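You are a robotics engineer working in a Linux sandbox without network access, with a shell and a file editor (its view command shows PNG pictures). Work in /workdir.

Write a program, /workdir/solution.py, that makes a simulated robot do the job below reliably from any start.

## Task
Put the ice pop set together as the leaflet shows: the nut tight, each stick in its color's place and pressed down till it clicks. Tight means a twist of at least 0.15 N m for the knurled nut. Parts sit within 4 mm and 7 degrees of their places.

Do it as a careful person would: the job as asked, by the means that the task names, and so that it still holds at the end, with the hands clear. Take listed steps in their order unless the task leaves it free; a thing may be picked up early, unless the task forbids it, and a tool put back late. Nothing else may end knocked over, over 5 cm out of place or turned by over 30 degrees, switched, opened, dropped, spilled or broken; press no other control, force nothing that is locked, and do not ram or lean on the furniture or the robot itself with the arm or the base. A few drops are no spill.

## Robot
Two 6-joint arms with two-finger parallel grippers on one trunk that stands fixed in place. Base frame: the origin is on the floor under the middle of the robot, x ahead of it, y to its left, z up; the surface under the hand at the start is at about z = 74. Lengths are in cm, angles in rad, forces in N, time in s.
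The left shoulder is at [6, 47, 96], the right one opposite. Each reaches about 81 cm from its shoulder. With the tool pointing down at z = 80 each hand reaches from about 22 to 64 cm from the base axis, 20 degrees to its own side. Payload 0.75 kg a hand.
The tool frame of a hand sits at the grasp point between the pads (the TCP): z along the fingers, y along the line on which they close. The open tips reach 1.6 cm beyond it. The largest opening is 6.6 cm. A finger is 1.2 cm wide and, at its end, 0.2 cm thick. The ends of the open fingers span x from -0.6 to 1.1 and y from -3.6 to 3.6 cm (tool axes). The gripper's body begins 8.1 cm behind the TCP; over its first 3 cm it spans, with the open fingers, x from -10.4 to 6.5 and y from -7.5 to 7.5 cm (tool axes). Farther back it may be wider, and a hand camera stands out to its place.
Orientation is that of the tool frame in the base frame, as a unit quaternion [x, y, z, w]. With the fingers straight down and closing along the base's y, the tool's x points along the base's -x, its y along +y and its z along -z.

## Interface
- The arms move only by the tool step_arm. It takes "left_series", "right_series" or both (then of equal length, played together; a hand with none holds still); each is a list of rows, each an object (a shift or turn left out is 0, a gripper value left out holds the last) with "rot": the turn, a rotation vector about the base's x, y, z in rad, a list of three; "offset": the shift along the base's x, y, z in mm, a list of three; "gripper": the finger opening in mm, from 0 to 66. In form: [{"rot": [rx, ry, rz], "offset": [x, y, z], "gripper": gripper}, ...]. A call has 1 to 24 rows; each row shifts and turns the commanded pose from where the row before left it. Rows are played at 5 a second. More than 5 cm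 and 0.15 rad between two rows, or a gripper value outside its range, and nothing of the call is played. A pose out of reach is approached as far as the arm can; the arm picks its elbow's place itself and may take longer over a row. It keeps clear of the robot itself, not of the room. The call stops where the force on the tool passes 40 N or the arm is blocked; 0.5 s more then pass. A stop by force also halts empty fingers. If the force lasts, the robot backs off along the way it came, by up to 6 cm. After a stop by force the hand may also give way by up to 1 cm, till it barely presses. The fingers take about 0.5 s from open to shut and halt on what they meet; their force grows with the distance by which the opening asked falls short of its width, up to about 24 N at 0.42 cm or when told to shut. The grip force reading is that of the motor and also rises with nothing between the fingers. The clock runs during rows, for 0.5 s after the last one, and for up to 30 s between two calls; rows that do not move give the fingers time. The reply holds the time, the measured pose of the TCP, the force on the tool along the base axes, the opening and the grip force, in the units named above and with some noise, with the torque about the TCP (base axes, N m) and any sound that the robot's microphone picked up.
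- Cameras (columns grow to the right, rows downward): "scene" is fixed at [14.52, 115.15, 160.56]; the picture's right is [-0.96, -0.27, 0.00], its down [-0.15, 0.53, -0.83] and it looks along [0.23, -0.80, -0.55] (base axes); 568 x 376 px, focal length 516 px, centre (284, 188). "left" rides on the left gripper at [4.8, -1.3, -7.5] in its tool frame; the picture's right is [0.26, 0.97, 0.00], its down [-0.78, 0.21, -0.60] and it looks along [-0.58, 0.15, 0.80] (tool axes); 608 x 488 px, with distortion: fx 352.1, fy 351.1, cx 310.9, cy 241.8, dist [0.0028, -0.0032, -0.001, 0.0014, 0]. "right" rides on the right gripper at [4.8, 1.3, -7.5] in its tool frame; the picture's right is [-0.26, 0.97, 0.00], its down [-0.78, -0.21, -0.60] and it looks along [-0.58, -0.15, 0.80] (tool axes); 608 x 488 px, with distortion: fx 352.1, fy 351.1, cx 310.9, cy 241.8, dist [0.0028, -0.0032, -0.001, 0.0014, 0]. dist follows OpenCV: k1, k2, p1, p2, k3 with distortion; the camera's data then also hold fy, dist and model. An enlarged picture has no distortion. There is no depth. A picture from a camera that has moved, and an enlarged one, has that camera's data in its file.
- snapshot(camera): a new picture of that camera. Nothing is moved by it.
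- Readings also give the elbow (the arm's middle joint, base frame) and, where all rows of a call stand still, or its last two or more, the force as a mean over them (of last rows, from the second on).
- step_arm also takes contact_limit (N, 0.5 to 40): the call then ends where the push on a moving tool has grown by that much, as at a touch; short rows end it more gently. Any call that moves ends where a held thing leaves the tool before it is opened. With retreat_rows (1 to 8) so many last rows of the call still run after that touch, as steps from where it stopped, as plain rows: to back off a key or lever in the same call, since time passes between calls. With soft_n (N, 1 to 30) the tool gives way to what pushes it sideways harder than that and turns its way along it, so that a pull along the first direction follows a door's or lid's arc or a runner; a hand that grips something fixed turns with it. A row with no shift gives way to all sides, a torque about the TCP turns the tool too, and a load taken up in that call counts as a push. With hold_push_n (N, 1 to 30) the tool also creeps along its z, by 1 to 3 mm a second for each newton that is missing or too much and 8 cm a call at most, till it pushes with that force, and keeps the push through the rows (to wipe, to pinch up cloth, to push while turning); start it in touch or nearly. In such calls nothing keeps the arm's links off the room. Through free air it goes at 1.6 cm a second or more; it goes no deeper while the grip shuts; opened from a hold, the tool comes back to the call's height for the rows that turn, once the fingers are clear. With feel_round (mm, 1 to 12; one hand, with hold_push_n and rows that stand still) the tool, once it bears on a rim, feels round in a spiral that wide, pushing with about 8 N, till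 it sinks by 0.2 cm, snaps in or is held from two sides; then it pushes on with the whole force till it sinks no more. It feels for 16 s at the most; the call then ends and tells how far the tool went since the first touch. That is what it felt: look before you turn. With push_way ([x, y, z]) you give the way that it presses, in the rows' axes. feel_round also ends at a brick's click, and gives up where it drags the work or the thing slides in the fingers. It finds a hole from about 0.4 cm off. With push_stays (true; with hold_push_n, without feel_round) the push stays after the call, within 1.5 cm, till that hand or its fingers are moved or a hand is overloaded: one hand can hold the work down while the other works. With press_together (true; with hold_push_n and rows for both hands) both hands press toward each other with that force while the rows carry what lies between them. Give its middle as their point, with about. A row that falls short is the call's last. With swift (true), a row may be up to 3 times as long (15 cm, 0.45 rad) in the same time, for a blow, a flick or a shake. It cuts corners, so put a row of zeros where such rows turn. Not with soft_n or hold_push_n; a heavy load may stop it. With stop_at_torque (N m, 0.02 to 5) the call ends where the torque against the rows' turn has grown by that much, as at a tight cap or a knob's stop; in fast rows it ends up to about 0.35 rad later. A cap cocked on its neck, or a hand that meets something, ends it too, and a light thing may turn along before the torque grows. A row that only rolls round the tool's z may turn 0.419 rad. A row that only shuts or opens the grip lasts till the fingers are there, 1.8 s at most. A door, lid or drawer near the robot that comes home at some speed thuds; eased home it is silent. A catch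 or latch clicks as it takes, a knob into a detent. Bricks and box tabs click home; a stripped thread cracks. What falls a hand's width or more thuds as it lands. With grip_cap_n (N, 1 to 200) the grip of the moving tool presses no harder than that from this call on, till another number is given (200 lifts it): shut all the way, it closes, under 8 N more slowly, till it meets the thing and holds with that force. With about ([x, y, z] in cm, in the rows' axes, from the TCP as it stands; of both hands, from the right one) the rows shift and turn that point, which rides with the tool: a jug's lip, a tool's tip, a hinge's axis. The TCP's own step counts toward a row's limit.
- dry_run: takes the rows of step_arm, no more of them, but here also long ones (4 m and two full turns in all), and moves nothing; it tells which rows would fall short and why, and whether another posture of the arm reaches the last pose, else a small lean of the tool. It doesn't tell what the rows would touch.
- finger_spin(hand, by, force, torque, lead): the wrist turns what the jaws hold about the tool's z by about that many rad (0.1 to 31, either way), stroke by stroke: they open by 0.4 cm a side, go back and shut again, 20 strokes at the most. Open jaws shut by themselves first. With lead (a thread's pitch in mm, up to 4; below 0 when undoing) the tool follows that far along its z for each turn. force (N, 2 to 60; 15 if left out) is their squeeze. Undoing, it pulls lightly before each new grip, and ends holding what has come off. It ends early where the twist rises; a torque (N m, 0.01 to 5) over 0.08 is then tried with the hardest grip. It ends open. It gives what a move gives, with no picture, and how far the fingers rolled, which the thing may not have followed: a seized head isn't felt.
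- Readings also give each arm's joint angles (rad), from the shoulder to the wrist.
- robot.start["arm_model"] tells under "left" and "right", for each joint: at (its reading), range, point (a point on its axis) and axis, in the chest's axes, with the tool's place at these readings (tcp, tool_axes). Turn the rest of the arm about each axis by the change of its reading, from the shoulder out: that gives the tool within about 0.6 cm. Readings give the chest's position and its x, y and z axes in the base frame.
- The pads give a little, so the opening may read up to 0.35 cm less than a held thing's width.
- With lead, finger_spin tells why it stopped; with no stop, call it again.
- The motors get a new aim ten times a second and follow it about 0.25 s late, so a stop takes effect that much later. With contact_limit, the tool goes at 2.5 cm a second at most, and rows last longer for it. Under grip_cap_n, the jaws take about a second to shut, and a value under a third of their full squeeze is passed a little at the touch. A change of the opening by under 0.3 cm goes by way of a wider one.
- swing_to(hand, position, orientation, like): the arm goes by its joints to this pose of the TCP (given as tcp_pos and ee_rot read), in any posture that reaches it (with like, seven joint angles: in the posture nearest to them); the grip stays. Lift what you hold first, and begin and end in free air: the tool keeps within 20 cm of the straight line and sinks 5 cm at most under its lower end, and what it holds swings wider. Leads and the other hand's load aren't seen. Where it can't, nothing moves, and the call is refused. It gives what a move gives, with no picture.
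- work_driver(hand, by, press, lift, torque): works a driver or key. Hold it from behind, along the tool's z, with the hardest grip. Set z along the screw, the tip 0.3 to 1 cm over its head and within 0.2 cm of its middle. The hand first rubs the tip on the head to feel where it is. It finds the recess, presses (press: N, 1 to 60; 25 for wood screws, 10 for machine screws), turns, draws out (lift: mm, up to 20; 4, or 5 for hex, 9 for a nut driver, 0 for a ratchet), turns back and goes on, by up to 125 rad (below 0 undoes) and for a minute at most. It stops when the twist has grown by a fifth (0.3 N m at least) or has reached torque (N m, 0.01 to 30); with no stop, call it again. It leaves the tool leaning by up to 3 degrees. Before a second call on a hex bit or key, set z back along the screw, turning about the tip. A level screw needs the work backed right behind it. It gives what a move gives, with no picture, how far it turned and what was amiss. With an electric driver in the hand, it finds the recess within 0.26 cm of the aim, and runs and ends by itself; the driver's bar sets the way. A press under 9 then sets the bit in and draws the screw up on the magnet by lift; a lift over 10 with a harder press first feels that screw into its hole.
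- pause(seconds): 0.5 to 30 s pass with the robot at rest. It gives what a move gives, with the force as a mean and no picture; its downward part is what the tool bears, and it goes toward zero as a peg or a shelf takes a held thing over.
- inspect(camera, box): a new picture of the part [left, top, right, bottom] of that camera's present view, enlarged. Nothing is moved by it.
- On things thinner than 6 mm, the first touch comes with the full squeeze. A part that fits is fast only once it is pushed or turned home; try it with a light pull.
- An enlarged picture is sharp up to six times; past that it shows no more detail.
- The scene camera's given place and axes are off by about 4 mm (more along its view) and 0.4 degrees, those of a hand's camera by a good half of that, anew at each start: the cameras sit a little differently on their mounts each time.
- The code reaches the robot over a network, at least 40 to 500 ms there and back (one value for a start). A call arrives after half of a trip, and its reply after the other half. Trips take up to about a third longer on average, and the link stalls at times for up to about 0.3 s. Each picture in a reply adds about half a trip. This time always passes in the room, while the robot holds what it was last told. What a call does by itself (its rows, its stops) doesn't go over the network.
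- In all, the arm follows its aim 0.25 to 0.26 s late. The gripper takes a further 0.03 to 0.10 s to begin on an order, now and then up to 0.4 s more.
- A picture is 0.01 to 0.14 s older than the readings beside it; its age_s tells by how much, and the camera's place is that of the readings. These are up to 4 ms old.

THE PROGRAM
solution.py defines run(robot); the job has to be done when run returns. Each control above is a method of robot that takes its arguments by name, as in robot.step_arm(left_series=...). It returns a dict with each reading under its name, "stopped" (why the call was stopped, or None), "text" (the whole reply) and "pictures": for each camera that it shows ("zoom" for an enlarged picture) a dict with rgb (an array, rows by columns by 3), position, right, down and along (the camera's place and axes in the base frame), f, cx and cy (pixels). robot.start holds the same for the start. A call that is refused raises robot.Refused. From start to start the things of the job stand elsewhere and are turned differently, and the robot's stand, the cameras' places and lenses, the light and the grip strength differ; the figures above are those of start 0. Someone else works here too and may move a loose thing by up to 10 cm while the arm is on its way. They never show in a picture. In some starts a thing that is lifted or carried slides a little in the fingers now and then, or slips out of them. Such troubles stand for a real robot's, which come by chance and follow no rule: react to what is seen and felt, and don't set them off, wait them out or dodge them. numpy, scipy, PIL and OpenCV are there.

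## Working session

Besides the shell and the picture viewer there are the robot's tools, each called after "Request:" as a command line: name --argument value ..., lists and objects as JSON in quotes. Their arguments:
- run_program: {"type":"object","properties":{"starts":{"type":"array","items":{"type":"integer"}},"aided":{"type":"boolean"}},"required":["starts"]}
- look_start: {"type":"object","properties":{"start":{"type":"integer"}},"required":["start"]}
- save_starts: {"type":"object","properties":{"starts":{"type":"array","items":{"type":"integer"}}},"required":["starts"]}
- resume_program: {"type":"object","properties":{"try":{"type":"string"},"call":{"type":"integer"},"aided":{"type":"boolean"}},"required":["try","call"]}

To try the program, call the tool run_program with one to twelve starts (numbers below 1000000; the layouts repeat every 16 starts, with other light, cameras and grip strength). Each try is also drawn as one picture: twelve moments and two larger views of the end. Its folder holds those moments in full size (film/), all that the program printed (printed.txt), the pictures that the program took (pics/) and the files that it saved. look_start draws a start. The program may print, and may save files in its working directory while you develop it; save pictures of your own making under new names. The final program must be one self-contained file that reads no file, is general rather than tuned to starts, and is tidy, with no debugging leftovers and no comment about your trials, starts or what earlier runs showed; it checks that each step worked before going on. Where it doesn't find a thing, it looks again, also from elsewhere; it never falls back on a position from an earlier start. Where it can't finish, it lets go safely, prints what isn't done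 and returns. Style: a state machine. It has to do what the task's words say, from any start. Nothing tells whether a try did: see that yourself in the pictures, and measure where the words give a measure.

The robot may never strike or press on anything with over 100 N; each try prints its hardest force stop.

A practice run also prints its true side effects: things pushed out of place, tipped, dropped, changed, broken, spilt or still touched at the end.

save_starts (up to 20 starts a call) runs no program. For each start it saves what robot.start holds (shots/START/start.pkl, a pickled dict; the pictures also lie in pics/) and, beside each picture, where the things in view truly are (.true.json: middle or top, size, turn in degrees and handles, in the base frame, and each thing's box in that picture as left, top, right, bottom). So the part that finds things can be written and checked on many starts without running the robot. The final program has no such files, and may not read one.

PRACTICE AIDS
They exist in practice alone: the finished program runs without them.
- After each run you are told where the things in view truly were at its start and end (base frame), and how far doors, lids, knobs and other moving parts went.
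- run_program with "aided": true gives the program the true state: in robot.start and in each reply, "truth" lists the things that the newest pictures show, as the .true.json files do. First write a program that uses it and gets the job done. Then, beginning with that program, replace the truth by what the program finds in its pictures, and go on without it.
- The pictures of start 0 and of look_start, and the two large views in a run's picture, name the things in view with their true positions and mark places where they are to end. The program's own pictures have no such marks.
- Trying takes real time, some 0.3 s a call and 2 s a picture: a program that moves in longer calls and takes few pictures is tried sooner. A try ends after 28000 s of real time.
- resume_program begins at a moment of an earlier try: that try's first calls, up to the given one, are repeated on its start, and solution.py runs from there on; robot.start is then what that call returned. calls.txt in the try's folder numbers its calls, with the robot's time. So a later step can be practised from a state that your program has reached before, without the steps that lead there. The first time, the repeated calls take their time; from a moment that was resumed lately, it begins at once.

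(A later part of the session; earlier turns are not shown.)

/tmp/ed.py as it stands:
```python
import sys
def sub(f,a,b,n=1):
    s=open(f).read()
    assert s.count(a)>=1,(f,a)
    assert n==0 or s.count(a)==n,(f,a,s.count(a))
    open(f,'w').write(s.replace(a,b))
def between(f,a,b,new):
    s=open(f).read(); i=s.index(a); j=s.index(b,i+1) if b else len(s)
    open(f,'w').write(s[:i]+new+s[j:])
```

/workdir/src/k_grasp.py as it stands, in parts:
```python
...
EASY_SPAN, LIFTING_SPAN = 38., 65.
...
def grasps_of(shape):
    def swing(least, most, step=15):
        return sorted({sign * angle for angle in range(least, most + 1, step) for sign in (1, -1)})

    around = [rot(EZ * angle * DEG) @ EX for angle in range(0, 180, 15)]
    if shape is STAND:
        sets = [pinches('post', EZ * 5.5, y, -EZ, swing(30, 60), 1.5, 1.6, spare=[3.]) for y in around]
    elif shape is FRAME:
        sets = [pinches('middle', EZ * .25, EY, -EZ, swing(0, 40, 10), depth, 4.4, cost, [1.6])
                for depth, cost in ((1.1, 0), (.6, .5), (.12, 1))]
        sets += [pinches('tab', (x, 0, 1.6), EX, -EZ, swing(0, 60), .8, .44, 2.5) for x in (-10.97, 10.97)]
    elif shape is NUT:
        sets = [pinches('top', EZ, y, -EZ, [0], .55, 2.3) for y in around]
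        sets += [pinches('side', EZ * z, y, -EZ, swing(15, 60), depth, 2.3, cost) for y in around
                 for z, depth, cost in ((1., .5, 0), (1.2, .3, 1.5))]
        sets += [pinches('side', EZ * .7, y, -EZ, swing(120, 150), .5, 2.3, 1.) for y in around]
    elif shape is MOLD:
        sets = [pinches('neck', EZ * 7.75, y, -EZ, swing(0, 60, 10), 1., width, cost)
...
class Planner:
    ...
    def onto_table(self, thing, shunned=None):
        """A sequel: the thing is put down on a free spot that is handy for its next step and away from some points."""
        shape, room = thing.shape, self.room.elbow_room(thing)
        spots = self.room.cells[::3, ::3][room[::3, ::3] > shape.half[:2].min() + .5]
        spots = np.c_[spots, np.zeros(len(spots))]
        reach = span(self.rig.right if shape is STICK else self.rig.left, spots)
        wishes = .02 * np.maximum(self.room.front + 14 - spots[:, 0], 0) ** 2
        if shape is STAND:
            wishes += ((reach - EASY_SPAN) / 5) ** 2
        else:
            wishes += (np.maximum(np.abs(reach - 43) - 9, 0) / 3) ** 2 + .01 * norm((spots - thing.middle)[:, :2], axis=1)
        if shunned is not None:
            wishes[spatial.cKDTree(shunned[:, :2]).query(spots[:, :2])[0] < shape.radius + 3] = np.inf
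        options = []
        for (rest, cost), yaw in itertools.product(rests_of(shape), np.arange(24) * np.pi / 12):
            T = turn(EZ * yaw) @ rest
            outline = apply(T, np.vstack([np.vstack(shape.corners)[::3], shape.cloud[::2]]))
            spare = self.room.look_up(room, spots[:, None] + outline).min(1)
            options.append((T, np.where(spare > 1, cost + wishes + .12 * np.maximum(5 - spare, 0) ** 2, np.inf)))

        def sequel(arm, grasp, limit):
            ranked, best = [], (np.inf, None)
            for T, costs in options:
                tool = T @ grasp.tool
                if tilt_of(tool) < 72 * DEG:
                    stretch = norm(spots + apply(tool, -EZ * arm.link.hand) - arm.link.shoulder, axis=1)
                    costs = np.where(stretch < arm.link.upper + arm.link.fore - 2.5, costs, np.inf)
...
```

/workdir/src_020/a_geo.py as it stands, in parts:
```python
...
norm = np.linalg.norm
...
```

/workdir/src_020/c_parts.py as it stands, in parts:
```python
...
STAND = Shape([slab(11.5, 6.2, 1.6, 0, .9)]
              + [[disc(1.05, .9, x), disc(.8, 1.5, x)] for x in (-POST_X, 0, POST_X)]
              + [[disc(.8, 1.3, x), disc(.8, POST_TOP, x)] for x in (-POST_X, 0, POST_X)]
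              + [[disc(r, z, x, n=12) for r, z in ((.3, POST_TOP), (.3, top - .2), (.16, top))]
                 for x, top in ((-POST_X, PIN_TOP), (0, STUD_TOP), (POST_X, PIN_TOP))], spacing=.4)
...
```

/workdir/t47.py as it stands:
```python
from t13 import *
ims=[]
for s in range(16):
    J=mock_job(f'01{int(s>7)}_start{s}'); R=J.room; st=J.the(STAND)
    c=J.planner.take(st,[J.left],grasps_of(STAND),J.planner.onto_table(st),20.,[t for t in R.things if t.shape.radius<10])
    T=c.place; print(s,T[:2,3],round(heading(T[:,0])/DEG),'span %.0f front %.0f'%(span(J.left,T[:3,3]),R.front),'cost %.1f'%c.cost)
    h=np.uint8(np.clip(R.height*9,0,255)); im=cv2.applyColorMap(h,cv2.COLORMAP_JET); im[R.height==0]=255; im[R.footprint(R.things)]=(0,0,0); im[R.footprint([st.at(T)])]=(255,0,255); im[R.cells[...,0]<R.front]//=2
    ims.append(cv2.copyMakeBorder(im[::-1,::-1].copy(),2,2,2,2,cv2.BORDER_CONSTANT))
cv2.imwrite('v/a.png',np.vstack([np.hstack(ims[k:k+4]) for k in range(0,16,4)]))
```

View /workdir/v/a.png

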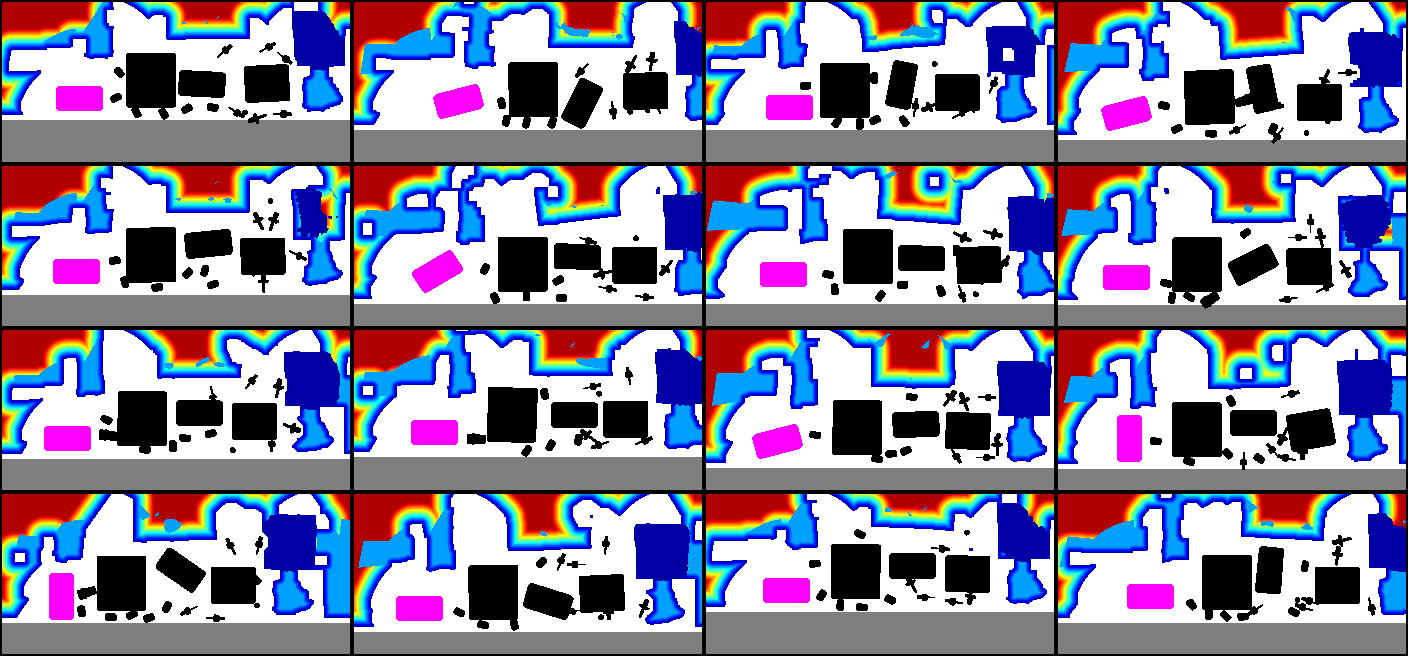

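```bash
cd /workdir && export OMP_NUM_THREADS=1 && python - <<'EOF'
from ed import *
between('src/k_grasp.py','''        wishes = .02 * np.maximum(self.room.front''','        if shunned is not None','''        if shape is STAND:
            wishes = ((reach - EASY_SPAN) / 5) ** 2
        else:
            wishes = (np.maximum(np.abs(reach - 43) - 9, 0) / 3) ** 2 + .01 * norm((spots - thing.middle)[:, :2], axis=1)
''')
sub('src/k_grasp.py','''            options.append((T, np.where(spare > 1, cost + wishes + .12 * np.maximum(5 - spare, 0) ** 2, np.inf)))''','''            from_edge = spots[:, 0] + outline[:, 0].min() - self.room.front
            tight = .12 * np.maximum(5 - spare, 0) ** 2 + .02 * np.maximum(11 - from_edge, 0) ** 2
            options.append((T, np.where(spare > 1, cost + wishes + tight, np.inf)))''')
EOF
python t47.py; sh mk.sh 90; rm -rf src_021; cp -r src src_021
```

```text
0 [45.5 65. ] -90 span 43 front 35 cost 2.8
1 [45.5 48.5] 90 span 39 front 30 cost 1.0
2 [41. 62.] 90 span 38 front 30 cost 1.8
3 [39.5 69.5] -90 span 40 front 25 cost 1.0
4 [42.5 66.5] -90 span 41 front 30 cost 1.5
5 [42.5 57.5] -90 span 38 front 25 cost 1.4
6 [41. 62.] -90 span 38 front 25 cost 0.6
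7 [39.5 68. ] 90 span 40 front 24 cost 0.8
8 [41. 71.] -90 span 43 front 30 cost 2.1
9 [42.5 63.5] -90 span 40 front 30 cost 2.0
10 [39.5 68. ] -90 span 40 front 25 cost 0.8
11 [36.5 74. ] -90 span 41 front 24 cost 1.4
12 [44. 74.] 180 span 46 front 30 cost 5.7
13 [39.5 69.5] 90 span 41 front 25 cost 1.0
14 [45.5 63.5] -90 span 43 front 35 cost 3.5
15 [44. 56.] 90 span 39 front 30 cost 1.6
```

Request:
run_program --starts '[17,19,22,25,26,27,30,31,34]'

```text
start 17: the program ran to its end; ended at 1848 s after 1145 calls; force stops 0; side effects: none; picture: runs/022_start17/film.png
truly, at the start (base frame, cm): ice pop stand middle [42.8, -10.3, 78.3], turned 153.0 degrees; slotted frame middle [56.4, 14.0, 77.2], turned -90.0 degrees; ice pop mold middle [33.2, 4.7, 78.4], turned -18.0 degrees; ice pop mold middle [39.6, 14.0, 78.9], turned -90.0 degrees; ice pop mold middle [39.6, 6.8, 78.9], turned -90.0 degrees; ice pop mold middle [42.9, 29.9, 78.4], turned 15.0 degrees; ice pop mold middle [34.1, 27.7, 78.4], turned 169.0 degrees; ice pop mold middle [33.2, 17.6, 78.4], turned 161.0 degrees; knurled nut middle [38.3, -34.2, 74.8], turned -104.0 degrees; blue pop stick middle [59.2, -10.3, 76.8], turned 136.0 degrees; purple pop stick middle [62.3, -35.0, 75.8], turned 57.0 degrees; pink pop stick middle [42.4, -43.0, 76.4], turned -89.0 degrees; pink pop stick middle [39.2, -25.6, 76.8], turned -172.0 degrees; purple pop stick middle [63.3, -45.1, 75.8], turned -97.0 degrees; blue pop stick middle [41.4, -47.5, 77.3], turned 21.0 degrees; mold drying board middle [49.6, 14.0, 75.5], turned -90.0 degrees
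truly, at the end (base frame, cm): ice pop stand middle [46.8, -16.0, 78.3], turned 152.0 degrees; slotted frame middle [56.4, 14.0, 77.2], turned -90.0 degrees; ice pop mold middle [43.8, 39.4, 78.4], turned -15.0 degrees; ice pop mold middle [39.6, 14.0, 78.9], turned -90.0 degrees; ice pop mold middle [52.8, 33.5, 78.4], turned 0.0 degrees; ice pop mold middle [42.9, 29.9, 78.4], turned 15.0 degrees; ice pop mold middle [34.1, 27.7, 78.4], turned 169.0 degrees; ice pop mold middle [33.2, 17.6, 78.4], turned 161.0 degrees; knurled nut middle [38.3, -34.2, 74.8], turned -104.0 degrees; blue pop stick middle [45.3, -27.6, 76.8], turned 11.0 degrees; pink pop stick middle [42.4, -43.0, 76.4], turned -89.0 degrees; pink pop stick middle [39.2, -25.6, 76.8], turned -172.0 degrees; purple pop stick middle [63.3, -45.1, 75.8], turned -97.0 degrees; blue pop stick middle [41.4, -47.5, 77.3], turned 21.0 degrees; purple t-shirt middle [43.9, -70.7, 77.1], its own corners (two of the hem, then the upper outer ends) [[38.3, -78.6, 74.2], [36.1, -61.2, 74.5], [43.0, -64.1, 74.1], [43.9, -72.9, 74.1]], the middle of its top edge [45.6, -63.3, 74.6], 19% lying open; stick drying board middle [48.6, -42.0, 77.2], turned -90.0 degrees
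STAND: the stick does not come down to the table
STAND: the stand cannot be taken
STAND: the stand cannot be taken
STAND: the stand cannot be taken
STAND: the stand cannot be taken
STAND: the stand cannot be taken
STAND: the stand cannot be taken
STAND: the stand cannot be taken
STAND: the stand cannot be taken
STAND: the stand cannot be taken
STAND: the stand cannot be taken
STAND: the stand cannot be taken
STAND: the stand cannot be taken
lacks ['the frame is not on the stand', 'the nut is not tight', '6 of the molds not in the frame', '6 of the sticks not pressed home']

start 19: the program ran to its end; ended at 1403 s after 708 calls; force stops 0; side effects: none; picture: runs/022_start19/film.png
truly, at the start (base frame, cm): ice pop stand middle [50.6, 1.6, 78.3], turned 11.0 degrees; slotted frame middle [53.1, 28.2, 77.2], turned -88.0 degrees; ice pop mold middle [30.4, 44.4, 78.4], turned 111.0 degrees; ice pop mold middle [28.1, 27.2, 78.4], turned -94.0 degrees; ice pop mold middle [44.5, 10.5, 75.7], turned -162.0 degrees; ice pop mold middle [42.1, 50.9, 78.4], turned -100.0 degrees; ice pop mold middle [42.3, 27.9, 78.9], turned -88.0 degrees; ice pop mold middle [30.4, -3.8, 78.4], turned -25.0 degrees; knurled nut middle [28.4, -20.4, 74.8], turned 139.0 degrees; blue pop stick middle [27.3, -6.2, 76.8], turned 145.0 degrees; purple pop stick middle [30.4, 13.8, 76.8], turned 117.0 degrees; pink pop stick middle [42.3, -5.2, 77.6], turned 83.0 degrees; pink pop stick middle [37.6, -32.2, 76.3], turned -108.0 degrees; purple pop stick middle [58.5, -40.8, 76.8], turned -89.0 degrees; blue pop stick middle [55.5, -29.8, 75.7], turned -111.0 degrees; mold drying board middle [46.3, 28.1, 75.5], turned -88.0 degrees
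truly, at the end (base frame, cm): ice pop stand middle [32.7, 72.6, 78.3], turned -85.0 degrees; slotted frame middle [32.6, 72.5, 82.4], turned 95.0 degrees; ice pop mold middle [36.9, 66.3, 80.1], turned -85.0 degrees; ice pop mold middle [35.6, 79.5, 80.1], turned 95.0 degrees; ice pop mold middle [36.2, 72.7, 80.1], turned 96.0 degrees; ice pop mold middle [29.0, 72.3, 80.1], turned -85.0 degrees; ice pop mold middle [29.7, 65.7, 80.1], turned 95.0 degrees; ice pop mold middle [28.4, 78.8, 80.1], turned 95.0 degrees; knurled nut middle [32.7, 72.6, 82.5], turned -29.0 degrees; blue pop stick middle [35.6, 79.5, 83.9], turned 96.0 degrees; purple pop stick middle [36.2, 72.8, 83.9], turned -85.0 degrees; pink pop stick middle [28.4, 78.7, 84.0], turned -85.0 degrees; pink pop stick middle [36.9, 66.3, 83.9], turned -84.0 degrees; purple pop stick middle [29.1, 72.3, 83.9], turned -85.0 degrees; blue pop stick middle [29.7, 65.7, 84.0], turned -84.0 degrees; purple t-shirt middle [38.9, -55.7, 77.1], its own corners (two of the hem, then the upper outer ends) [[33.3, -63.6, 74.2], [31.1, -46.2, 74.5], [38.0, -49.1, 74.1], [38.9, -57.9, 74.1]], the middle of its top edge [40.6, -48.3, 74.6], 19% lying open
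lacks []

start 22: the program ran to its end; ended at 1377 s after 776 calls; force stops 0; side effects: none; picture: runs/022_start22/film.png
truly, at the start (base frame, cm): ice pop stand middle [47.6, -3.6, 78.3], turned -90.0 degrees; slotted frame middle [55.0, 23.1, 77.2], turned -90.0 degrees; ice pop mold middle [39.2, 43.1, 78.4], turned 78.0 degrees; ice pop mold middle [31.5, -13.3, 78.4], turned 25.0 degrees; ice pop mold middle [28.7, 16.9, 78.4], turned -36.0 degrees; ice pop mold middle [31.8, 39.6, 78.4], turned 3.0 degrees; ice pop mold middle [44.2, 23.1, 78.9], turned -90.0 degrees; ice pop mold middle [34.2, 5.7, 78.4], turned -85.0 degrees; knurled nut middle [29.8, -30.9, 74.8], turned 98.0 degrees; blue pop stick middle [30.0, -23.9, 76.8], turned -160.0 degrees; purple pop stick middle [58.7, -23.8, 75.8], turned -24.0 degrees; pink pop stick middle [51.7, -21.1, 80.4], turned 3.0 degrees; pink pop stick middle [38.1, -31.0, 76.3], turned 139.0 degrees; purple pop stick middle [60.3, -39.1, 75.8], turned -15.0 degrees; blue pop stick middle [45.1, -45.0, 76.8], turned -31.0 degrees; stick drying board middle [44.3, -32.2, 77.2], turned -88.0 degrees
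truly, at the end (base frame, cm): ice pop stand middle [39.6, 61.8, 78.3], turned 67.0 degrees; slotted frame middle [39.5, 61.8, 82.4], turned 67.0 degrees; ice pop mold middle [36.1, 63.2, 80.1], turned 67.0 degrees; ice pop mold middle [42.9, 60.5, 80.1], turned 67.0 degrees; ice pop mold middle [38.8, 69.2, 80.1], turned 67.0 degrees; ice pop mold middle [45.5, 66.5, 80.1], turned 66.0 degrees; ice pop mold middle [40.1, 54.3, 80.1], turned 67.0 degrees; ice pop mold middle [33.6, 57.2, 80.1], turned 67.0 degrees; knurled nut middle [39.6, 61.8, 82.5], turned 136.0 degrees; blue pop stick middle [45.5, 66.4, 83.9], turned 65.0 degrees; purple pop stick middle [42.9, 60.6, 83.9], turned -114.0 degrees; pink pop stick middle [40.2, 54.3, 83.9], turned -114.0 degrees; pink pop stick middle [38.7, 69.2, 83.9], turned -113.0 degrees; purple pop stick middle [36.1, 63.1, 83.9], turned -113.0 degrees; blue pop stick middle [33.6, 57.2, 83.9], turned -114.0 degrees; purple t-shirt middle [38.9, -60.7, 77.1], its own corners (two of the hem, then the upper outer ends) [[33.3, -68.6, 74.2], [31.1, -51.2, 74.5], [38.0, -54.1, 74.1], [38.9, -62.9, 74.1]], the middle of its top edge [40.6, -53.3, 74.6], 19% lying open
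STICKS: the left hand does not see the stick
RECOVER: the stick did not stay where it was put
lacks []

start 25: the program ran to its end; ended at 1535 s after 846 calls; force stops 0; side effects: none; picture: runs/022_start25/film.png
truly, at the start (base frame, cm): ice pop stand middle [50.6, -6.4, 78.3], turned -90.0 degrees; slotted frame middle [57.6, 24.8, 77.2], turned -91.0 degrees; ice pop mold middle [38.5, 42.7, 75.5], turned 179.0 degrees; ice pop mold middle [32.8, 17.5, 78.4], turned -38.0 degrees; ice pop mold middle [35.5, 5.6, 78.4], turned -34.0 degrees; ice pop mold middle [47.0, 32.2, 78.9], turned -91.0 degrees; ice pop mold middle [61.2, 8.6, 78.4], turned -173.0 degrees; ice pop mold middle [38.4, -8.3, 78.4], turned 173.0 degrees; knurled nut middle [61.2, -18.6, 74.8], turned -92.0 degrees; blue pop stick middle [64.7, -14.9, 76.8], turned -78.0 degrees; purple pop stick middle [35.8, -19.0, 76.8], turned 108.0 degrees; pink pop stick middle [40.2, -13.4, 75.8], turned 144.0 degrees; pink pop stick middle [37.6, -40.9, 76.8], turned -69.0 degrees; purple pop stick middle [70.1, -33.4, 76.8], turned 10.0 degrees; blue pop stick middle [44.3, -29.9, 77.3], turned 61.0 degrees; stick drying board middle [48.6, -32.0, 77.2], turned -90.0 degrees
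truly, at the end (base frame, cm): ice pop stand middle [40.7, 63.0, 78.3], turned 98.0 degrees; slotted frame middle [40.7, 62.9, 82.4], turned 98.0 degrees; ice pop mold middle [44.2, 63.3, 80.1], turned 98.0 degrees; ice pop mold middle [43.4, 69.9, 80.1], turned 98.0 degrees; ice pop mold middle [38.2, 56.0, 80.1], turned 98.0 degrees; ice pop mold middle [45.3, 57.0, 80.1], turned 98.0 degrees; ice pop mold middle [37.1, 62.4, 80.1], turned 98.0 degrees; ice pop mold middle [36.2, 68.9, 80.1], turned 97.0 degrees; knurled nut middle [40.7, 63.0, 82.5], turned -29.0 degrees; blue pop stick middle [38.1, 56.0, 83.9], turned 98.0 degrees; purple pop stick middle [37.2, 62.4, 83.9], turned -82.0 degrees; pink pop stick middle [36.3, 68.9, 83.9], turned -82.0 degrees; pink pop stick middle [45.3, 57.0, 83.9], turned 98.0 degrees; purple pop stick middle [44.2, 63.3, 83.9], turned -82.0 degrees; blue pop stick middle [43.4, 69.9, 83.9], turned 99.0 degrees; purple t-shirt middle [43.9, -60.7, 77.1], its own corners (two of the hem, then the upper outer ends) [[38.3, -68.6, 74.2], [36.1, -51.2, 74.5], [43.0, -54.1, 74.1], [43.9, -62.9, 74.1]], the middle of its top edge [45.6, -53.3, 74.6], 19% lying open
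MOLDS: the left arm cannot reach that pose
lacks []

start 26: the program ran to its end; ended at 1230 s after 722 calls; force stops 0; side effects: none; picture: runs/022_start26/film.png
truly, at the start (base frame, cm): ice pop stand middle [46.9, -0.9, 78.3], turned -88.0 degrees; slotted frame middle [51.8, 28.3, 77.2], turned -90.0 degrees; ice pop mold middle [29.6, 18.4, 78.4], turned 78.0 degrees; ice pop mold middle [33.6, 3.9, 78.4], turned -69.0 degrees; ice pop mold middle [32.1, 11.3, 78.4], turned -84.0 degrees; ice pop mold middle [41.0, 35.6, 78.9], turned -90.0 degrees; ice pop mold middle [41.3, 49.5, 78.4], turned -98.0 degrees; ice pop mold middle [60.5, 1.3, 78.4], turned -99.0 degrees; knurled nut middle [41.3, -42.2, 74.8], turned 33.0 degrees; blue pop stick middle [30.5, -35.6, 76.8], turned -91.0 degrees; purple pop stick middle [31.5, -20.9, 76.8], turned -147.0 degrees; pink pop stick middle [60.6, -36.4, 76.8], turned -90.0 degrees; pink pop stick middle [58.2, -25.3, 75.8], turned -68.0 degrees; purple pop stick middle [59.9, -17.7, 75.8], turned -127.0 degrees; blue pop stick middle [36.1, -41.6, 75.4], turned 92.0 degrees; mold drying board middle [45.0, 28.4, 75.5], turned -90.0 degrees
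truly, at the end (base frame, cm): ice pop stand middle [37.9, 67.8, 78.3], turned -78.0 degrees; slotted frame middle [37.9, 67.9, 82.4], turned 102.0 degrees; ice pop mold middle [35.7, 60.6, 80.1], turned -78.0 degrees; ice pop mold middle [32.9, 73.6, 80.1], turned 102.0 degrees; ice pop mold middle [40.0, 75.1, 80.1], turned 102.0 degrees; ice pop mold middle [42.7, 62.2, 80.1], turned 102.0 degrees; ice pop mold middle [41.5, 68.6, 80.1], turned -78.0 degrees; ice pop mold middle [34.3, 67.0, 80.1], turned 102.0 degrees; knurled nut middle [37.9, 67.8, 82.5], turned -119.0 degrees; blue pop stick middle [40.0, 75.0, 84.0], turned -77.0 degrees; purple pop stick middle [34.3, 66.9, 83.9], turned 103.0 degrees; pink pop stick middle [42.7, 62.2, 83.9], turned 103.0 degrees; pink pop stick middle [32.9, 73.6, 83.9], turned 102.0 degrees; purple pop stick middle [41.5, 68.6, 83.9], turned 103.0 degrees; blue pop stick middle [35.7, 60.6, 83.9], turned -77.0 degrees; purple t-shirt middle [38.9, -55.7, 77.1], its own corners (two of the hem, then the upper outer ends) [[33.3, -63.6, 74.2], [31.1, -46.2, 74.5], [38.0, -49.1, 74.1], [38.9, -57.9, 74.1]], the middle of its top edge [40.7, -48.2, 74.6], 19% lying open
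STICKS: the stick is not where it was
lacks []

start 27: the program ran to its end; ended at 1208 s after 611 calls; force stops 0; side effects: none; picture: runs/022_start27/film.png
truly, at the start (base frame, cm): ice pop stand middle [47.6, 5.5, 78.3], turned -90.0 degrees; slotted frame middle [51.4, 34.0, 77.2], turned -90.0 degrees; ice pop mold middle [32.4, 18.6, 78.4], turned -139.0 degrees; ice pop mold middle [29.8, 2.9, 78.4], turned -124.0 degrees; ice pop mold middle [38.9, 54.7, 78.4], turned -96.0 degrees; ice pop mold middle [58.6, 16.8, 78.4], turned 28.0 degrees; ice pop mold middle [28.8, 38.0, 78.4], turned 68.0 degrees; ice pop mold middle [40.6, 26.8, 78.9], turned -90.0 degrees; knurled nut middle [38.5, -27.9, 75.3], turned 116.0 degrees; blue pop stick middle [40.9, -9.2, 75.8], turned -116.0 degrees; purple pop stick middle [33.7, -18.9, 75.8], turned -90.0 degrees; pink pop stick middle [33.7, -4.1, 76.8], turned 40.0 degrees; pink pop stick middle [28.7, 10.6, 76.8], turned 179.0 degrees; purple pop stick middle [61.8, -12.8, 76.8], turned -74.0 degrees; blue pop stick middle [30.1, -10.8, 76.8], turned 78.0 degrees; mold drying board middle [44.6, 34.0, 75.5], turned -90.0 degrees
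truly, at the end (base frame, cm): ice pop stand middle [36.5, 72.9, 78.3], turned -91.0 degrees; slotted frame middle [36.4, 73.0, 82.4], turned 89.0 degrees; ice pop mold middle [40.0, 66.3, 80.1], turned -91.0 degrees; ice pop mold middle [40.2, 79.6, 80.1], turned 89.0 degrees; ice pop mold middle [32.8, 66.3, 80.1], turned -91.0 degrees; ice pop mold middle [39.9, 72.9, 80.1], turned -91.0 degrees; ice pop mold middle [32.9, 73.1, 80.1], turned 89.0 degrees; ice pop mold middle [32.9, 79.6, 80.1], turned 89.0 degrees; knurled nut middle [36.5, 72.9, 82.5], turned 49.0 degrees; blue pop stick middle [32.9, 66.3, 84.0], turned -90.0 degrees; purple pop stick middle [33.0, 73.1, 83.9], turned -91.0 degrees; pink pop stick middle [32.9, 79.7, 83.9], turned 89.0 degrees; pink pop stick middle [40.0, 66.3, 83.9], turned 89.0 degrees; purple pop stick middle [40.0, 72.9, 83.9], turned 89.0 degrees; blue pop stick middle [40.3, 79.7, 83.9], turned -91.0 degrees; purple t-shirt middle [38.9, -50.7, 77.1], its own corners (two of the hem, then the upper outer ends) [[33.3, -58.6, 74.2], [31.1, -41.2, 74.5], [38.0, -44.1, 74.1], [38.9, -52.8, 74.1]], the middle of its top edge [40.7, -43.2, 74.6], 19% lying open
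lacks []

start 30: the program ran to its end; ended at 1813 s after 1056 calls; force stops 0; side effects: none; picture: runs/022_start30/film.png
truly, at the start (base frame, cm): ice pop stand middle [57.6, 0.5, 78.3], turned -90.0 degrees; slotted frame middle [61.4, 29.0, 77.2], turned -90.0 degrees; ice pop mold middle [37.9, 36.6, 78.4], turned -1.0 degrees; ice pop mold middle [42.7, 46.0, 78.4], turned 145.0 degrees; ice pop mold middle [36.8, 25.9, 78.4], turned 87.0 degrees; ice pop mold middle [58.4, 49.6, 78.4], turned -87.0 degrees; ice pop mold middle [40.7, 11.8, 78.4], turned 61.0 degrees; ice pop mold middle [73.5, 27.2, 78.4], turned -120.0 degrees; knurled nut middle [74.3, -26.5, 74.8], turned 157.0 degrees; blue pop stick middle [39.7, -20.2, 76.8], turned 81.0 degrees; purple pop stick middle [66.3, -13.3, 76.8], turned -95.0 degrees; pink pop stick middle [48.5, 1.2, 75.6], turned 121.0 degrees; pink pop stick middle [50.0, -31.3, 76.3], turned 5.0 degrees; purple pop stick middle [43.3, -28.6, 75.8], turned -101.0 degrees; blue pop stick middle [42.0, -6.2, 76.8], turned 88.0 degrees; stick drying board middle [53.6, -27.0, 77.2], turned -90.0 degrees
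truly, at the end (base frame, cm): ice pop stand middle [43.4, 63.0, 78.3], turned 86.0 degrees; slotted frame middle [43.4, 63.0, 82.4], turned -94.0 degrees; ice pop mold middle [40.3, 69.9, 80.1], turned 86.0 degrees; ice pop mold middle [47.4, 69.3, 80.1], turned -94.0 degrees; ice pop mold middle [39.5, 56.7, 80.1], turned -93.0 degrees; ice pop mold middle [39.9, 63.2, 80.1], turned -94.0 degrees; ice pop mold middle [46.7, 56.3, 80.1], turned -94.0 degrees; ice pop mold middle [46.9, 62.9, 80.1], turned -94.0 degrees; knurled nut middle [43.4, 63.0, 82.5], turned -161.0 degrees; blue pop stick middle [39.5, 56.8, 83.9], turned 87.0 degrees; purple pop stick middle [47.0, 62.9, 83.9], turned 86.0 degrees; pink pop stick middle [40.4, 69.9, 83.9], turned -93.0 degrees; pink pop stick middle [46.6, 56.3, 84.0], turned -93.0 degrees; purple pop stick middle [39.9, 63.3, 83.9], turned -94.0 degrees; blue pop stick middle [47.4, 69.4, 83.9], turned 85.0 degrees; purple t-shirt middle [48.9, -55.7, 77.1], its own corners (two of the hem, then the upper outer ends) [[43.3, -63.6, 74.2], [41.1, -46.2, 74.5], [48.0, -49.1, 74.1], [48.9, -57.9, 74.1]], the middle of its top edge [50.6, -48.3, 74.6], 19% lying open
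MOLDS: the fingers missed the mold
MOLDS: the fingers missed the mold
MOLDS: the fingers missed the mold
MOLDS: the fingers missed the mold
lacks []

start 31: the program ran to its end; ended at 3029 s after 1477 calls; force stops 0; side effects: none; picture: runs/022_start31/film.png
truly, at the start (base frame, cm): ice pop stand middle [55.7, -2.4, 78.3], turned -5.0 degrees; slotted frame middle [56.4, 19.0, 77.2], turned -90.0 degrees; ice pop mold middle [34.0, 28.1, 78.4], turned -178.0 degrees; ice pop mold middle [57.5, -20.0, 78.4], turned 170.0 degrees; ice pop mold middle [32.8, 19.7, 78.4], turned -134.0 degrees; ice pop mold middle [32.6, 11.0, 78.4], turned 95.0 degrees; ice pop mold middle [38.7, 36.8, 78.4], turned 38.0 degrees; knurled nut middle [40.8, -16.2, 74.8], turned 88.0 degrees; blue pop stick middle [62.8, -36.3, 75.8], turned 85.0 degrees; purple pop stick middle [40.1, -22.7, 76.8], turned 69.0 degrees; pink pop stick middle [37.4, -53.1, 76.8], turned -166.0 degrees; pink pop stick middle [35.9, 4.9, 76.8], turned 122.0 degrees; purple pop stick middle [36.9, -19.5, 76.8], turned 72.0 degrees; blue pop stick middle [70.3, -38.6, 75.8], turned 12.0 degrees; stick drying board middle [48.0, -36.2, 77.2], turned -90.0 degrees; mold drying board middle [49.6, 19.0, 75.5], turned -90.0 degrees
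truly, at the end (base frame, cm): ice pop stand middle [43.2, 55.1, 78.3], turned -108.0 degrees; slotted frame middle [43.2, 55.2, 82.4], turned 72.0 degrees; ice pop mold middle [48.7, 60.3, 80.1], turned -108.0 degrees; ice pop mold middle [46.7, 54.1, 80.1], turned -108.0 degrees; ice pop mold middle [44.7, 47.9, 80.1], turned 72.0 degrees; ice pop mold middle [37.9, 50.0, 80.1], turned 72.0 degrees; knurled nut middle [43.2, 55.1, 82.5], turned 138.0 degrees; blue pop stick middle [48.7, 60.4, 83.9], turned -108.0 degrees; purple pop stick middle [39.8, 56.1, 83.9], turned -108.0 degrees; pink pop stick middle [44.7, 47.8, 83.9], turned 72.0 degrees; pink pop stick middle [41.8, 62.6, 83.9], turned -107.0 degrees; blue pop stick middle [37.9, 50.0, 83.9], turned 73.0 degrees; purple t-shirt middle [43.9, -65.7, 77.1], its own corners (two of the hem, then the upper outer ends) [[38.3, -73.6, 74.2], [36.2, -56.2, 74.5], [43.0, -59.1, 74.1], [43.9, -67.8, 74.1]], the middle of its top edge [45.7, -58.2, 74.6], 19% lying open; pink ice cream ball middle [62.6, 49.0, 77.1], turned -20.0 degrees; stick drying board middle [48.0, -36.2, 77.2], turned -90.0 degrees; stand pillar middle [61.6, 40.2, 78.9], turned -90.0 degrees
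STICKS: stopped in row 9 (right hand): the held thing left the tool; the commanded pose is now the measured one
STICKS: the left hand does not see the stick
RECOVER: the stick does not come down to the table
RECOVER: the stick is not in the fingers as it should be
STICKS: no loose stick can be taken
STICKS: no loose stick can be taken
STICKS: no loose stick can be taken
STICKS: no loose stick can be taken
STICKS: no loose stick can be taken
STICKS: no loose stick can be taken
STICKS: no loose stick can be taken
stopped by the harness

start 34: the program ran to its end; ended at 1695 s after 812 calls; force stops 0; side effects: none; picture: runs/022_start34/film.png
truly, at the start (base frame, cm): ice pop stand middle [52.3, 5.8, 78.3], turned -11.0 degrees; slotted frame middle [56.4, 34.0, 77.2], turned -90.0 degrees; ice pop mold middle [32.9, 26.5, 78.4], turned 180.0 degrees; ice pop mold middle [33.6, 38.0, 78.4], turned -36.0 degrees; ice pop mold middle [34.2, 4.5, 78.4], turned -144.0 degrees; ice pop mold middle [55.9, 19.4, 78.4], turned -1.0 degrees; ice pop mold middle [51.9, 53.8, 78.4], turned 91.0 degrees; ice pop mold middle [34.7, 18.9, 78.4], turned 115.0 degrees; knurled nut middle [62.9, -10.8, 74.8], turned -110.0 degrees; blue pop stick middle [41.1, -1.1, 76.8], turned -9.0 degrees; purple pop stick middle [41.7, -8.9, 75.8], turned 25.0 degrees; pink pop stick middle [42.4, -28.0, 77.3], turned 35.0 degrees; pink pop stick middle [42.4, -17.9, 76.3], turned 167.0 degrees; purple pop stick middle [52.5, -40.0, 76.8], turned -24.0 degrees; blue pop stick middle [38.0, -23.8, 76.8], turned -64.0 degrees; mold drying board middle [49.6, 34.0, 75.5], turned -90.0 degrees
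truly, at the end (base frame, cm): ice pop stand middle [43.4, 67.0, 78.3], turned -91.0 degrees; slotted frame middle [43.3, 67.1, 82.4], turned 89.0 degrees; ice pop mold middle [39.5, 60.6, 80.1], turned -91.0 degrees; ice pop mold middle [39.8, 73.7, 80.1], turned 89.0 degrees; ice pop mold middle [46.9, 66.9, 80.1], turned 88.0 degrees; ice pop mold middle [46.7, 60.5, 80.1], turned 88.0 degrees; ice pop mold middle [39.7, 67.3, 80.1], turned 88.0 degrees; ice pop mold middle [47.0, 73.5, 80.1], turned -91.0 degrees; knurled nut middle [43.4, 67.0, 82.5], turned 103.0 degrees; blue pop stick middle [39.5, 60.7, 83.9], turned 88.0 degrees; purple pop stick middle [39.7, 67.2, 83.9], turned 88.0 degrees; pink pop stick middle [46.7, 60.5, 83.9], turned 88.0 degrees; pink pop stick middle [39.8, 73.6, 83.9], turned -91.0 degrees; purple pop stick middle [46.9, 67.0, 83.9], turned -93.0 degrees; blue pop stick middle [47.0, 73.6, 83.9], turned -91.0 degrees; purple t-shirt middle [43.9, -50.7, 77.1], its own corners (two of the hem, then the upper outer ends) [[38.3, -58.6, 74.2], [36.1, -41.2, 74.5], [43.0, -44.1, 74.1], [43.9, -52.9, 74.1]], the middle of its top edge [45.7, -43.2, 74.6], 19% lying open
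FRAME: the stand is not where it was
NUT: the right arm cannot reach that pose
lacks []
```

```bash
cd /workdir; grep -v "found\|stock\|STATE RECOVER\|STATE SURVEY" runs/022_start17/trace.txt | sed -n 12,62p | cut -c1-160
```

```text
[107] STATE STAND clock 196.90 cpu 109.95 MB 387
[107] seize mold [33.53  4.65 78.38] left neck 2.50 tilt 0.18 then 0.00 cost 0.37 [0.  0.  3.5]
[109] locate mold 0.77 38.17 [-0.05 -0.1  -0.06  0.04  0.01  0.  ]
[115] grip mold neck 2.50 2.49 [ 0.    0.16  0.14 -0.07  0.1  -0.18]
[117] load mold 0.60 28.26 [ 0.32  0.33 -0.18  0.11  0.02 -0.05] 2.49
[120] load mold 0.62 28.23 [-0.08  0.05  0.27  0.06 -0.04  0.02] 2.49
[122] sink mold 0.90 [-0.13 -0.03  0.97]
[123] sink mold -0.15 [-0.09 -0.09  0.04]
[130] again mold 0.68 [-0.1  -0.16 -0.11 -0.04 -0.1   0.02]
[130] STATE STAND clock 236.90 cpu 113.28 MB 387
[130] seize stick blue [ 59.6  -10.21  76.68] right rim 0.83 tilt 29.75 then 28.90 cost 3.12 [0.  0.  3.5]
[132] locate stick blue 0.73 27.45 [-0.04 -0.01  0.06  0.07  0.07  0.03]
[136] grip stick rim 0.83 0.79 [-0.22  0.05  0.07  0.1   0.05  0.1 ]
[138] load stick 0.76 22.75 [ 0.17  0.92  0.51  0.01 -0.03 -0.06] 0.79
[140] load stick 0.80 22.74 [-0.48  0.54 -0.46  0.01 -0.01 -0.02] 0.79
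[142] sink stick 0.90 [ 0.05 -0.02  1.1 ]
[143] sink stick -0.15 [ 0.43 -0.04  0.79]
[143] TROUBLE the stick does not come down to the table
[150] load stick 0.73 23.07 [-2.39  1.46  0.4   0.13  0.16  0.07] 0.81
[152] sink stick 0.90 [0.13 0.02 1.18]
[153] sink stick -0.15 [0.19 0.13 0.13]
[160] again stick 0.72 [-0.03  0.18 -3.82  0.33  0.41 -0.07]
[243] things 17
[243] STATE STAND clock 421.40 cpu 129.42 MB 387
[243] TROUBLE the stand cannot be taken
[325] things 17
[325] STATE STAND clock 555.00 cpu 138.87 MB 387
[325] TROUBLE the stand cannot be taken
[407] things 17
[407] STATE STAND clock 684.00 cpu 147.60 MB 406
[407] TROUBLE the stand cannot be taken
[489] things 17
[489] STATE STAND clock 813.60 cpu 156.73 MB 420
[489] TROUBLE the stand cannot be taken
[571] things 17
[571] STATE STAND clock 943.10 cpu 164.98 MB 433
[571] TROUBLE the stand cannot be taken
[653] things 17
[653] STATE STAND clock 1071.50 cpu 174.41 MB 450
[653] TROUBLE the stand cannot be taken
[735] things 17
[735] STATE STAND clock 1202.30 cpu 183.73 MB 476
[735] TROUBLE the stand cannot be taken
[817] things 17
[817] STATE STAND clock 1331.60 cpu 193.28 MB 502
[817] TROUBLE the stand cannot be taken
[899] things 17
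[899] STATE STAND clock 1461.30 cpu 203.03 MB 529
[899] TROUBLE the stand cannot be taken
[981] things 17
[981] STATE STAND clock 1592.30 cpu 212.39 MB 556
```

View /workdir/runs/022_start17/film.png

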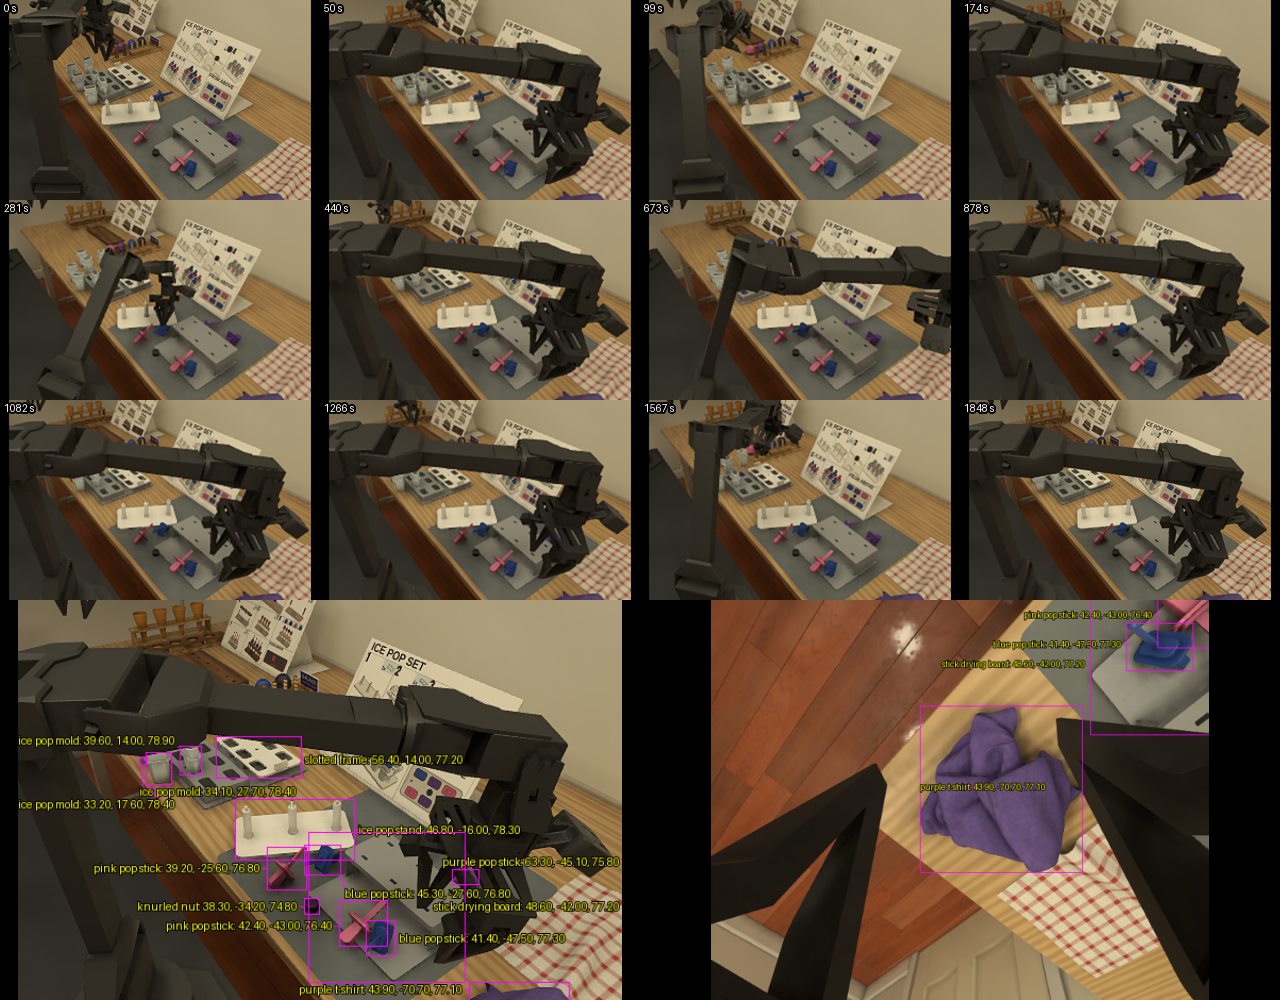

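```bash
cd /workdir && n=$(grep -n "held thing left" runs/022_start31/trace.txt | head -1 | cut -d: -f1); sed -n "$((n-5)),\$p" runs/022_start31/trace.txt | grep -v "STATE [^S]\|STATE STAND\|STATE SURVEY\|peck\|press\|locate frame" | cut -c1-160 | head -90
```

```text
[545] STATE STICKS clock 1102.10 cpu 133.90 MB 383
[545] seize stick purple [ 37.   -19.26  76.73] right blade 0.30 tilt 25.77 then 40.00 cost 0.61 [0.  0.  3.5]
[547] locate stick purple 0.71 18.92 [ 0.01 -0.01  0.02 -0.03  0.02  0.02]
[551] grip stick blade 0.30 0.22 [-0.04  0.03  0.01 -0.1  -0.08 -0.06]
[553] load stick 0.67 4.00 [-0.22 -1.14  0.02  0.08 -0.05 -0.01] 0.22
[554] step_arm >> heard: thud | stopped in row 9 (right hand): the held thing left the tool; the commanded pose is now the measured one
[554] TROUBLE stopped in row 9 (right hand): the held thing left the tool; the commanded pose is now the measured one
[647] set 0.67 [ 0.12 -0.1  -0.4  -0.05  0.06 -0.04]
[647] stock stick 0.00 221.33
[647] things 16
[647] STATE STICKS clock 1300.60 cpu 172.43 MB 383
[647] seize stick pink [ 48.46 -15.99  76.79] right blade 0.30 tilt 10.81 then 55.00 cost 0.65 [0.  0.  3.5]
[650] locate stick pink 0.80 17.74 [ 0.02 -0.12 -0.67  0.01  0.02 -0.  ]
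[654] grip stick blade 0.30 0.18 [-0.03 -0.17  0.07 -0.06  0.01 -0.  ]
[656] load stick 0.73 12.64 [-0.14  0.26  0.47 -0.02  0.02  0.11] 0.18
[659] load at first 0.17
[659] load stick 0.31 9.07 [-0.17 29.52  0.85 -0.44 -0.14 -1.57] 0.18
[661] meet 0.00 [ 0.  0.  0.  0. -0.  0.]
[661] TROUBLE the left hand does not see the stick
[668] load at first 0.33
[668] load stick 0.33 8.95 [-0.29  1.8   0.95  0.07  0.03  0.  ] 0.18
[674] sink stick 0.90 [0.02 0.16 1.42]
[675] sink stick -0.15 [ 0.47 -0.22  0.89]
[675] TROUBLE the stick does not come down to the table
[679] load at first 0.07
[679] load stick 0.22 9.25 [ 0.13  1.09 -0.49 -1.97 -0.05  0.  ] 0.20
[679] TROUBLE the stick is not in the fingers as it should be
[681] step_arm >> stopped in row 20 (right hand): the force on the tool changed by as much as was asked; the commanded pose now lies on the row's line, as far a
[769] set 0.69 [ 0.14 -0.09 -0.07 -0.01 -0.01  0.02]
[769] stock stick 0.08 242.15
[769] found stick pink 0.78 193.29 [ 56.06 -20.46  76.83]
[769] things 16
[769] STATE STICKS clock 1576.30 cpu 204.30 MB 398
[769] seize stick pink [ 56.06 -20.46  76.83] right blade 0.30 tilt 10.40 then 55.00 cost 0.73 [0.  0.  3.5]
[771] locate stick pink 0.85 16.35 [ 0.03 -0.03 -0.02 -0.03 -0.02  0.03]
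[776] grip stick blade 0.30 0.23 [ 0.15 -0.17  0.13  0.04 -0.03  0.24]
[778] load stick 0.59 2.83 [-0.   -0.31  0.18 -0.02 -0.02 -0.02] 0.23
[781] load at first 0.49
[781] load stick 0.58 3.11 [ 3.11 -0.71  2.32  0.03 -0.4   0.32] 0.23
[784] meet 0.80 [-0.21  1.32  2.16 -0.26 -0.15  0.14]
[788] grip stick handle 1.16 1.12 [ 0.07  0.07  0.1   0.09 -0.04 -0.02]
[791] load stick 0.65 9.30 [ 0.78 -2.34 -0.45  0.03 -0.01 -0.05] 1.11
[794] load stick 0.74 9.27 [0.42 0.64 0.89 0.11 0.   0.07] 1.11
[803] step_arm >> heard: snap
[806] STATE STICKS clock 1668.20 cpu 208.57 MB 398
[806] seize stick pink [ 37.64 -52.86  76.77] right blade 0.30 tilt 10.87 then 55.00 cost 0.78 [0.  0.  3.5]
[808] locate stick pink 0.64 18.11 [-0.02  0.01 -0.24  0.03  0.01 -0.  ]
[814] grip stick blade 0.30 0.21 [-0.05 -0.38 -0.24 -0.15 -0.05 -0.17]
[816] load stick 0.67 11.98 [-0.13  1.02  0.86  0.09  0.01  0.02] 0.21
[819] load stick 0.71 11.84 [ 3.5  -3.25  0.67 -0.08 -0.04  0.17] 0.21
[822] meet 0.81 [ 0.98 -1.74 -2.28  0.01  0.11 -0.16]
[826] grip stick handle 1.16 1.09 [ 0.13 -0.01  0.09  0.03 -0.08  0.05]
[829] load stick 0.71 9.24 [ 0.35 -0.43 -0.03  0.05 -0.06  0.02] 1.09
[832] load stick 0.75 9.31 [ 1.53 -0.46  0.22  0.01  0.03 -0.05] 1.09
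[837] step_arm >> heard: snap
[840] STATE STICKS clock 1736.50 cpu 210.51 MB 398
[840] seize stick blue [ 70.58 -38.21  75.7 ] right rim 0.83 tilt 28.61 then 33.23 cost 1.81 [0.  0.  3.5]
[843] locate stick blue 0.68 26.14 [ 0.05 -0.04 -0.29 -0.04 -0.01  0.04]
[847] grip stick rim 0.83 0.78 [-0.06 -0.3   0.23  0.12 -0.04  0.16]
[849] load stick 0.66 9.11 [-0.53 -5.26 -0.11 -0.09 -0.    0.  ] 0.78
[851] load stick 0.65 9.11 [-0.35 -1.48 -0.36 -0.01  0.05  0.09] 0.78
[854] sink stick 0.90 [ 0.06 -0.05  0.85]
[855] sink stick -0.15 [0.08 0.2  0.09]
[862] again stick 0.74 [-0.13  0.5   0.58 -0.02  0.11  0.02]
[862] STATE STICKS clock 1779.80 cpu 211.81 MB 398
[862] seize stick blue [ 46.98 -15.89  75.8 ] right blade 1.06 tilt 0.51 then 55.00 cost 0.57 [0.  0.  3.5]
[864] locate stick blue 0.72 20.05 [ 0.01  0.03  0.19  0.02  0.02 -0.01]
[869] grip stick blade 1.06 0.96 [ 0.31  0.03 -0.34  0.07  0.22 -0.08]
[871] load at first 0.18
[871] load stick 0.68 3.34 [ 1.04 25.48  0.27  0.72  0.01  1.36] 1.13
[874] load stick 0.57 4.32 [0.23 0.05 0.42 0.1  0.01 0.14] 1.00
[876] meet 0.78 [0.26 0.63 0.46 0.01 0.26 0.27]
[881] grip stick handle 1.16 1.10 [-0.25 -0.03  0.01  0.02  0.03  0.08]
[884] load stick 0.64 9.15 [ 0.27 -1.    0.33 -0.04 -0.02 -0.02] 1.10
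[887] load stick 0.66 9.31 [-0.43  0.46  0.28 -0.01  0.06  0.03] 1.09
[893] step_arm >> heard: snap
[896] STATE STICKS clock 1843.80 cpu 213.68 MB 398
[896] TROUBLE no loose stick can be taken
[985] set 0.66 [ 0.07 -0.04 -0.26  0.02  0.05 -0.08]
[985] things 16
[985] STATE STICKS clock 2013.30 cpu 233.02 MB 412
[985] TROUBLE no loose stick can be taken
[1067] set 0.65 [ 0.13  0.02 -0.02  0.01  0.    0.01]
[1067] things 16
[1067] STATE STICKS clock 2181.90 cpu 250.44 MB 428
[1067] TROUBLE no loose stick can be taken
[1149] set 0.68 [ 0.13 -0.    0.04  0.01  0.02 -0.02]
[1149] things 16
[1149] STATE STICKS clock 2349.60 cpu 269.49 MB 455
[1149] TROUBLE no loose stick can be taken
```

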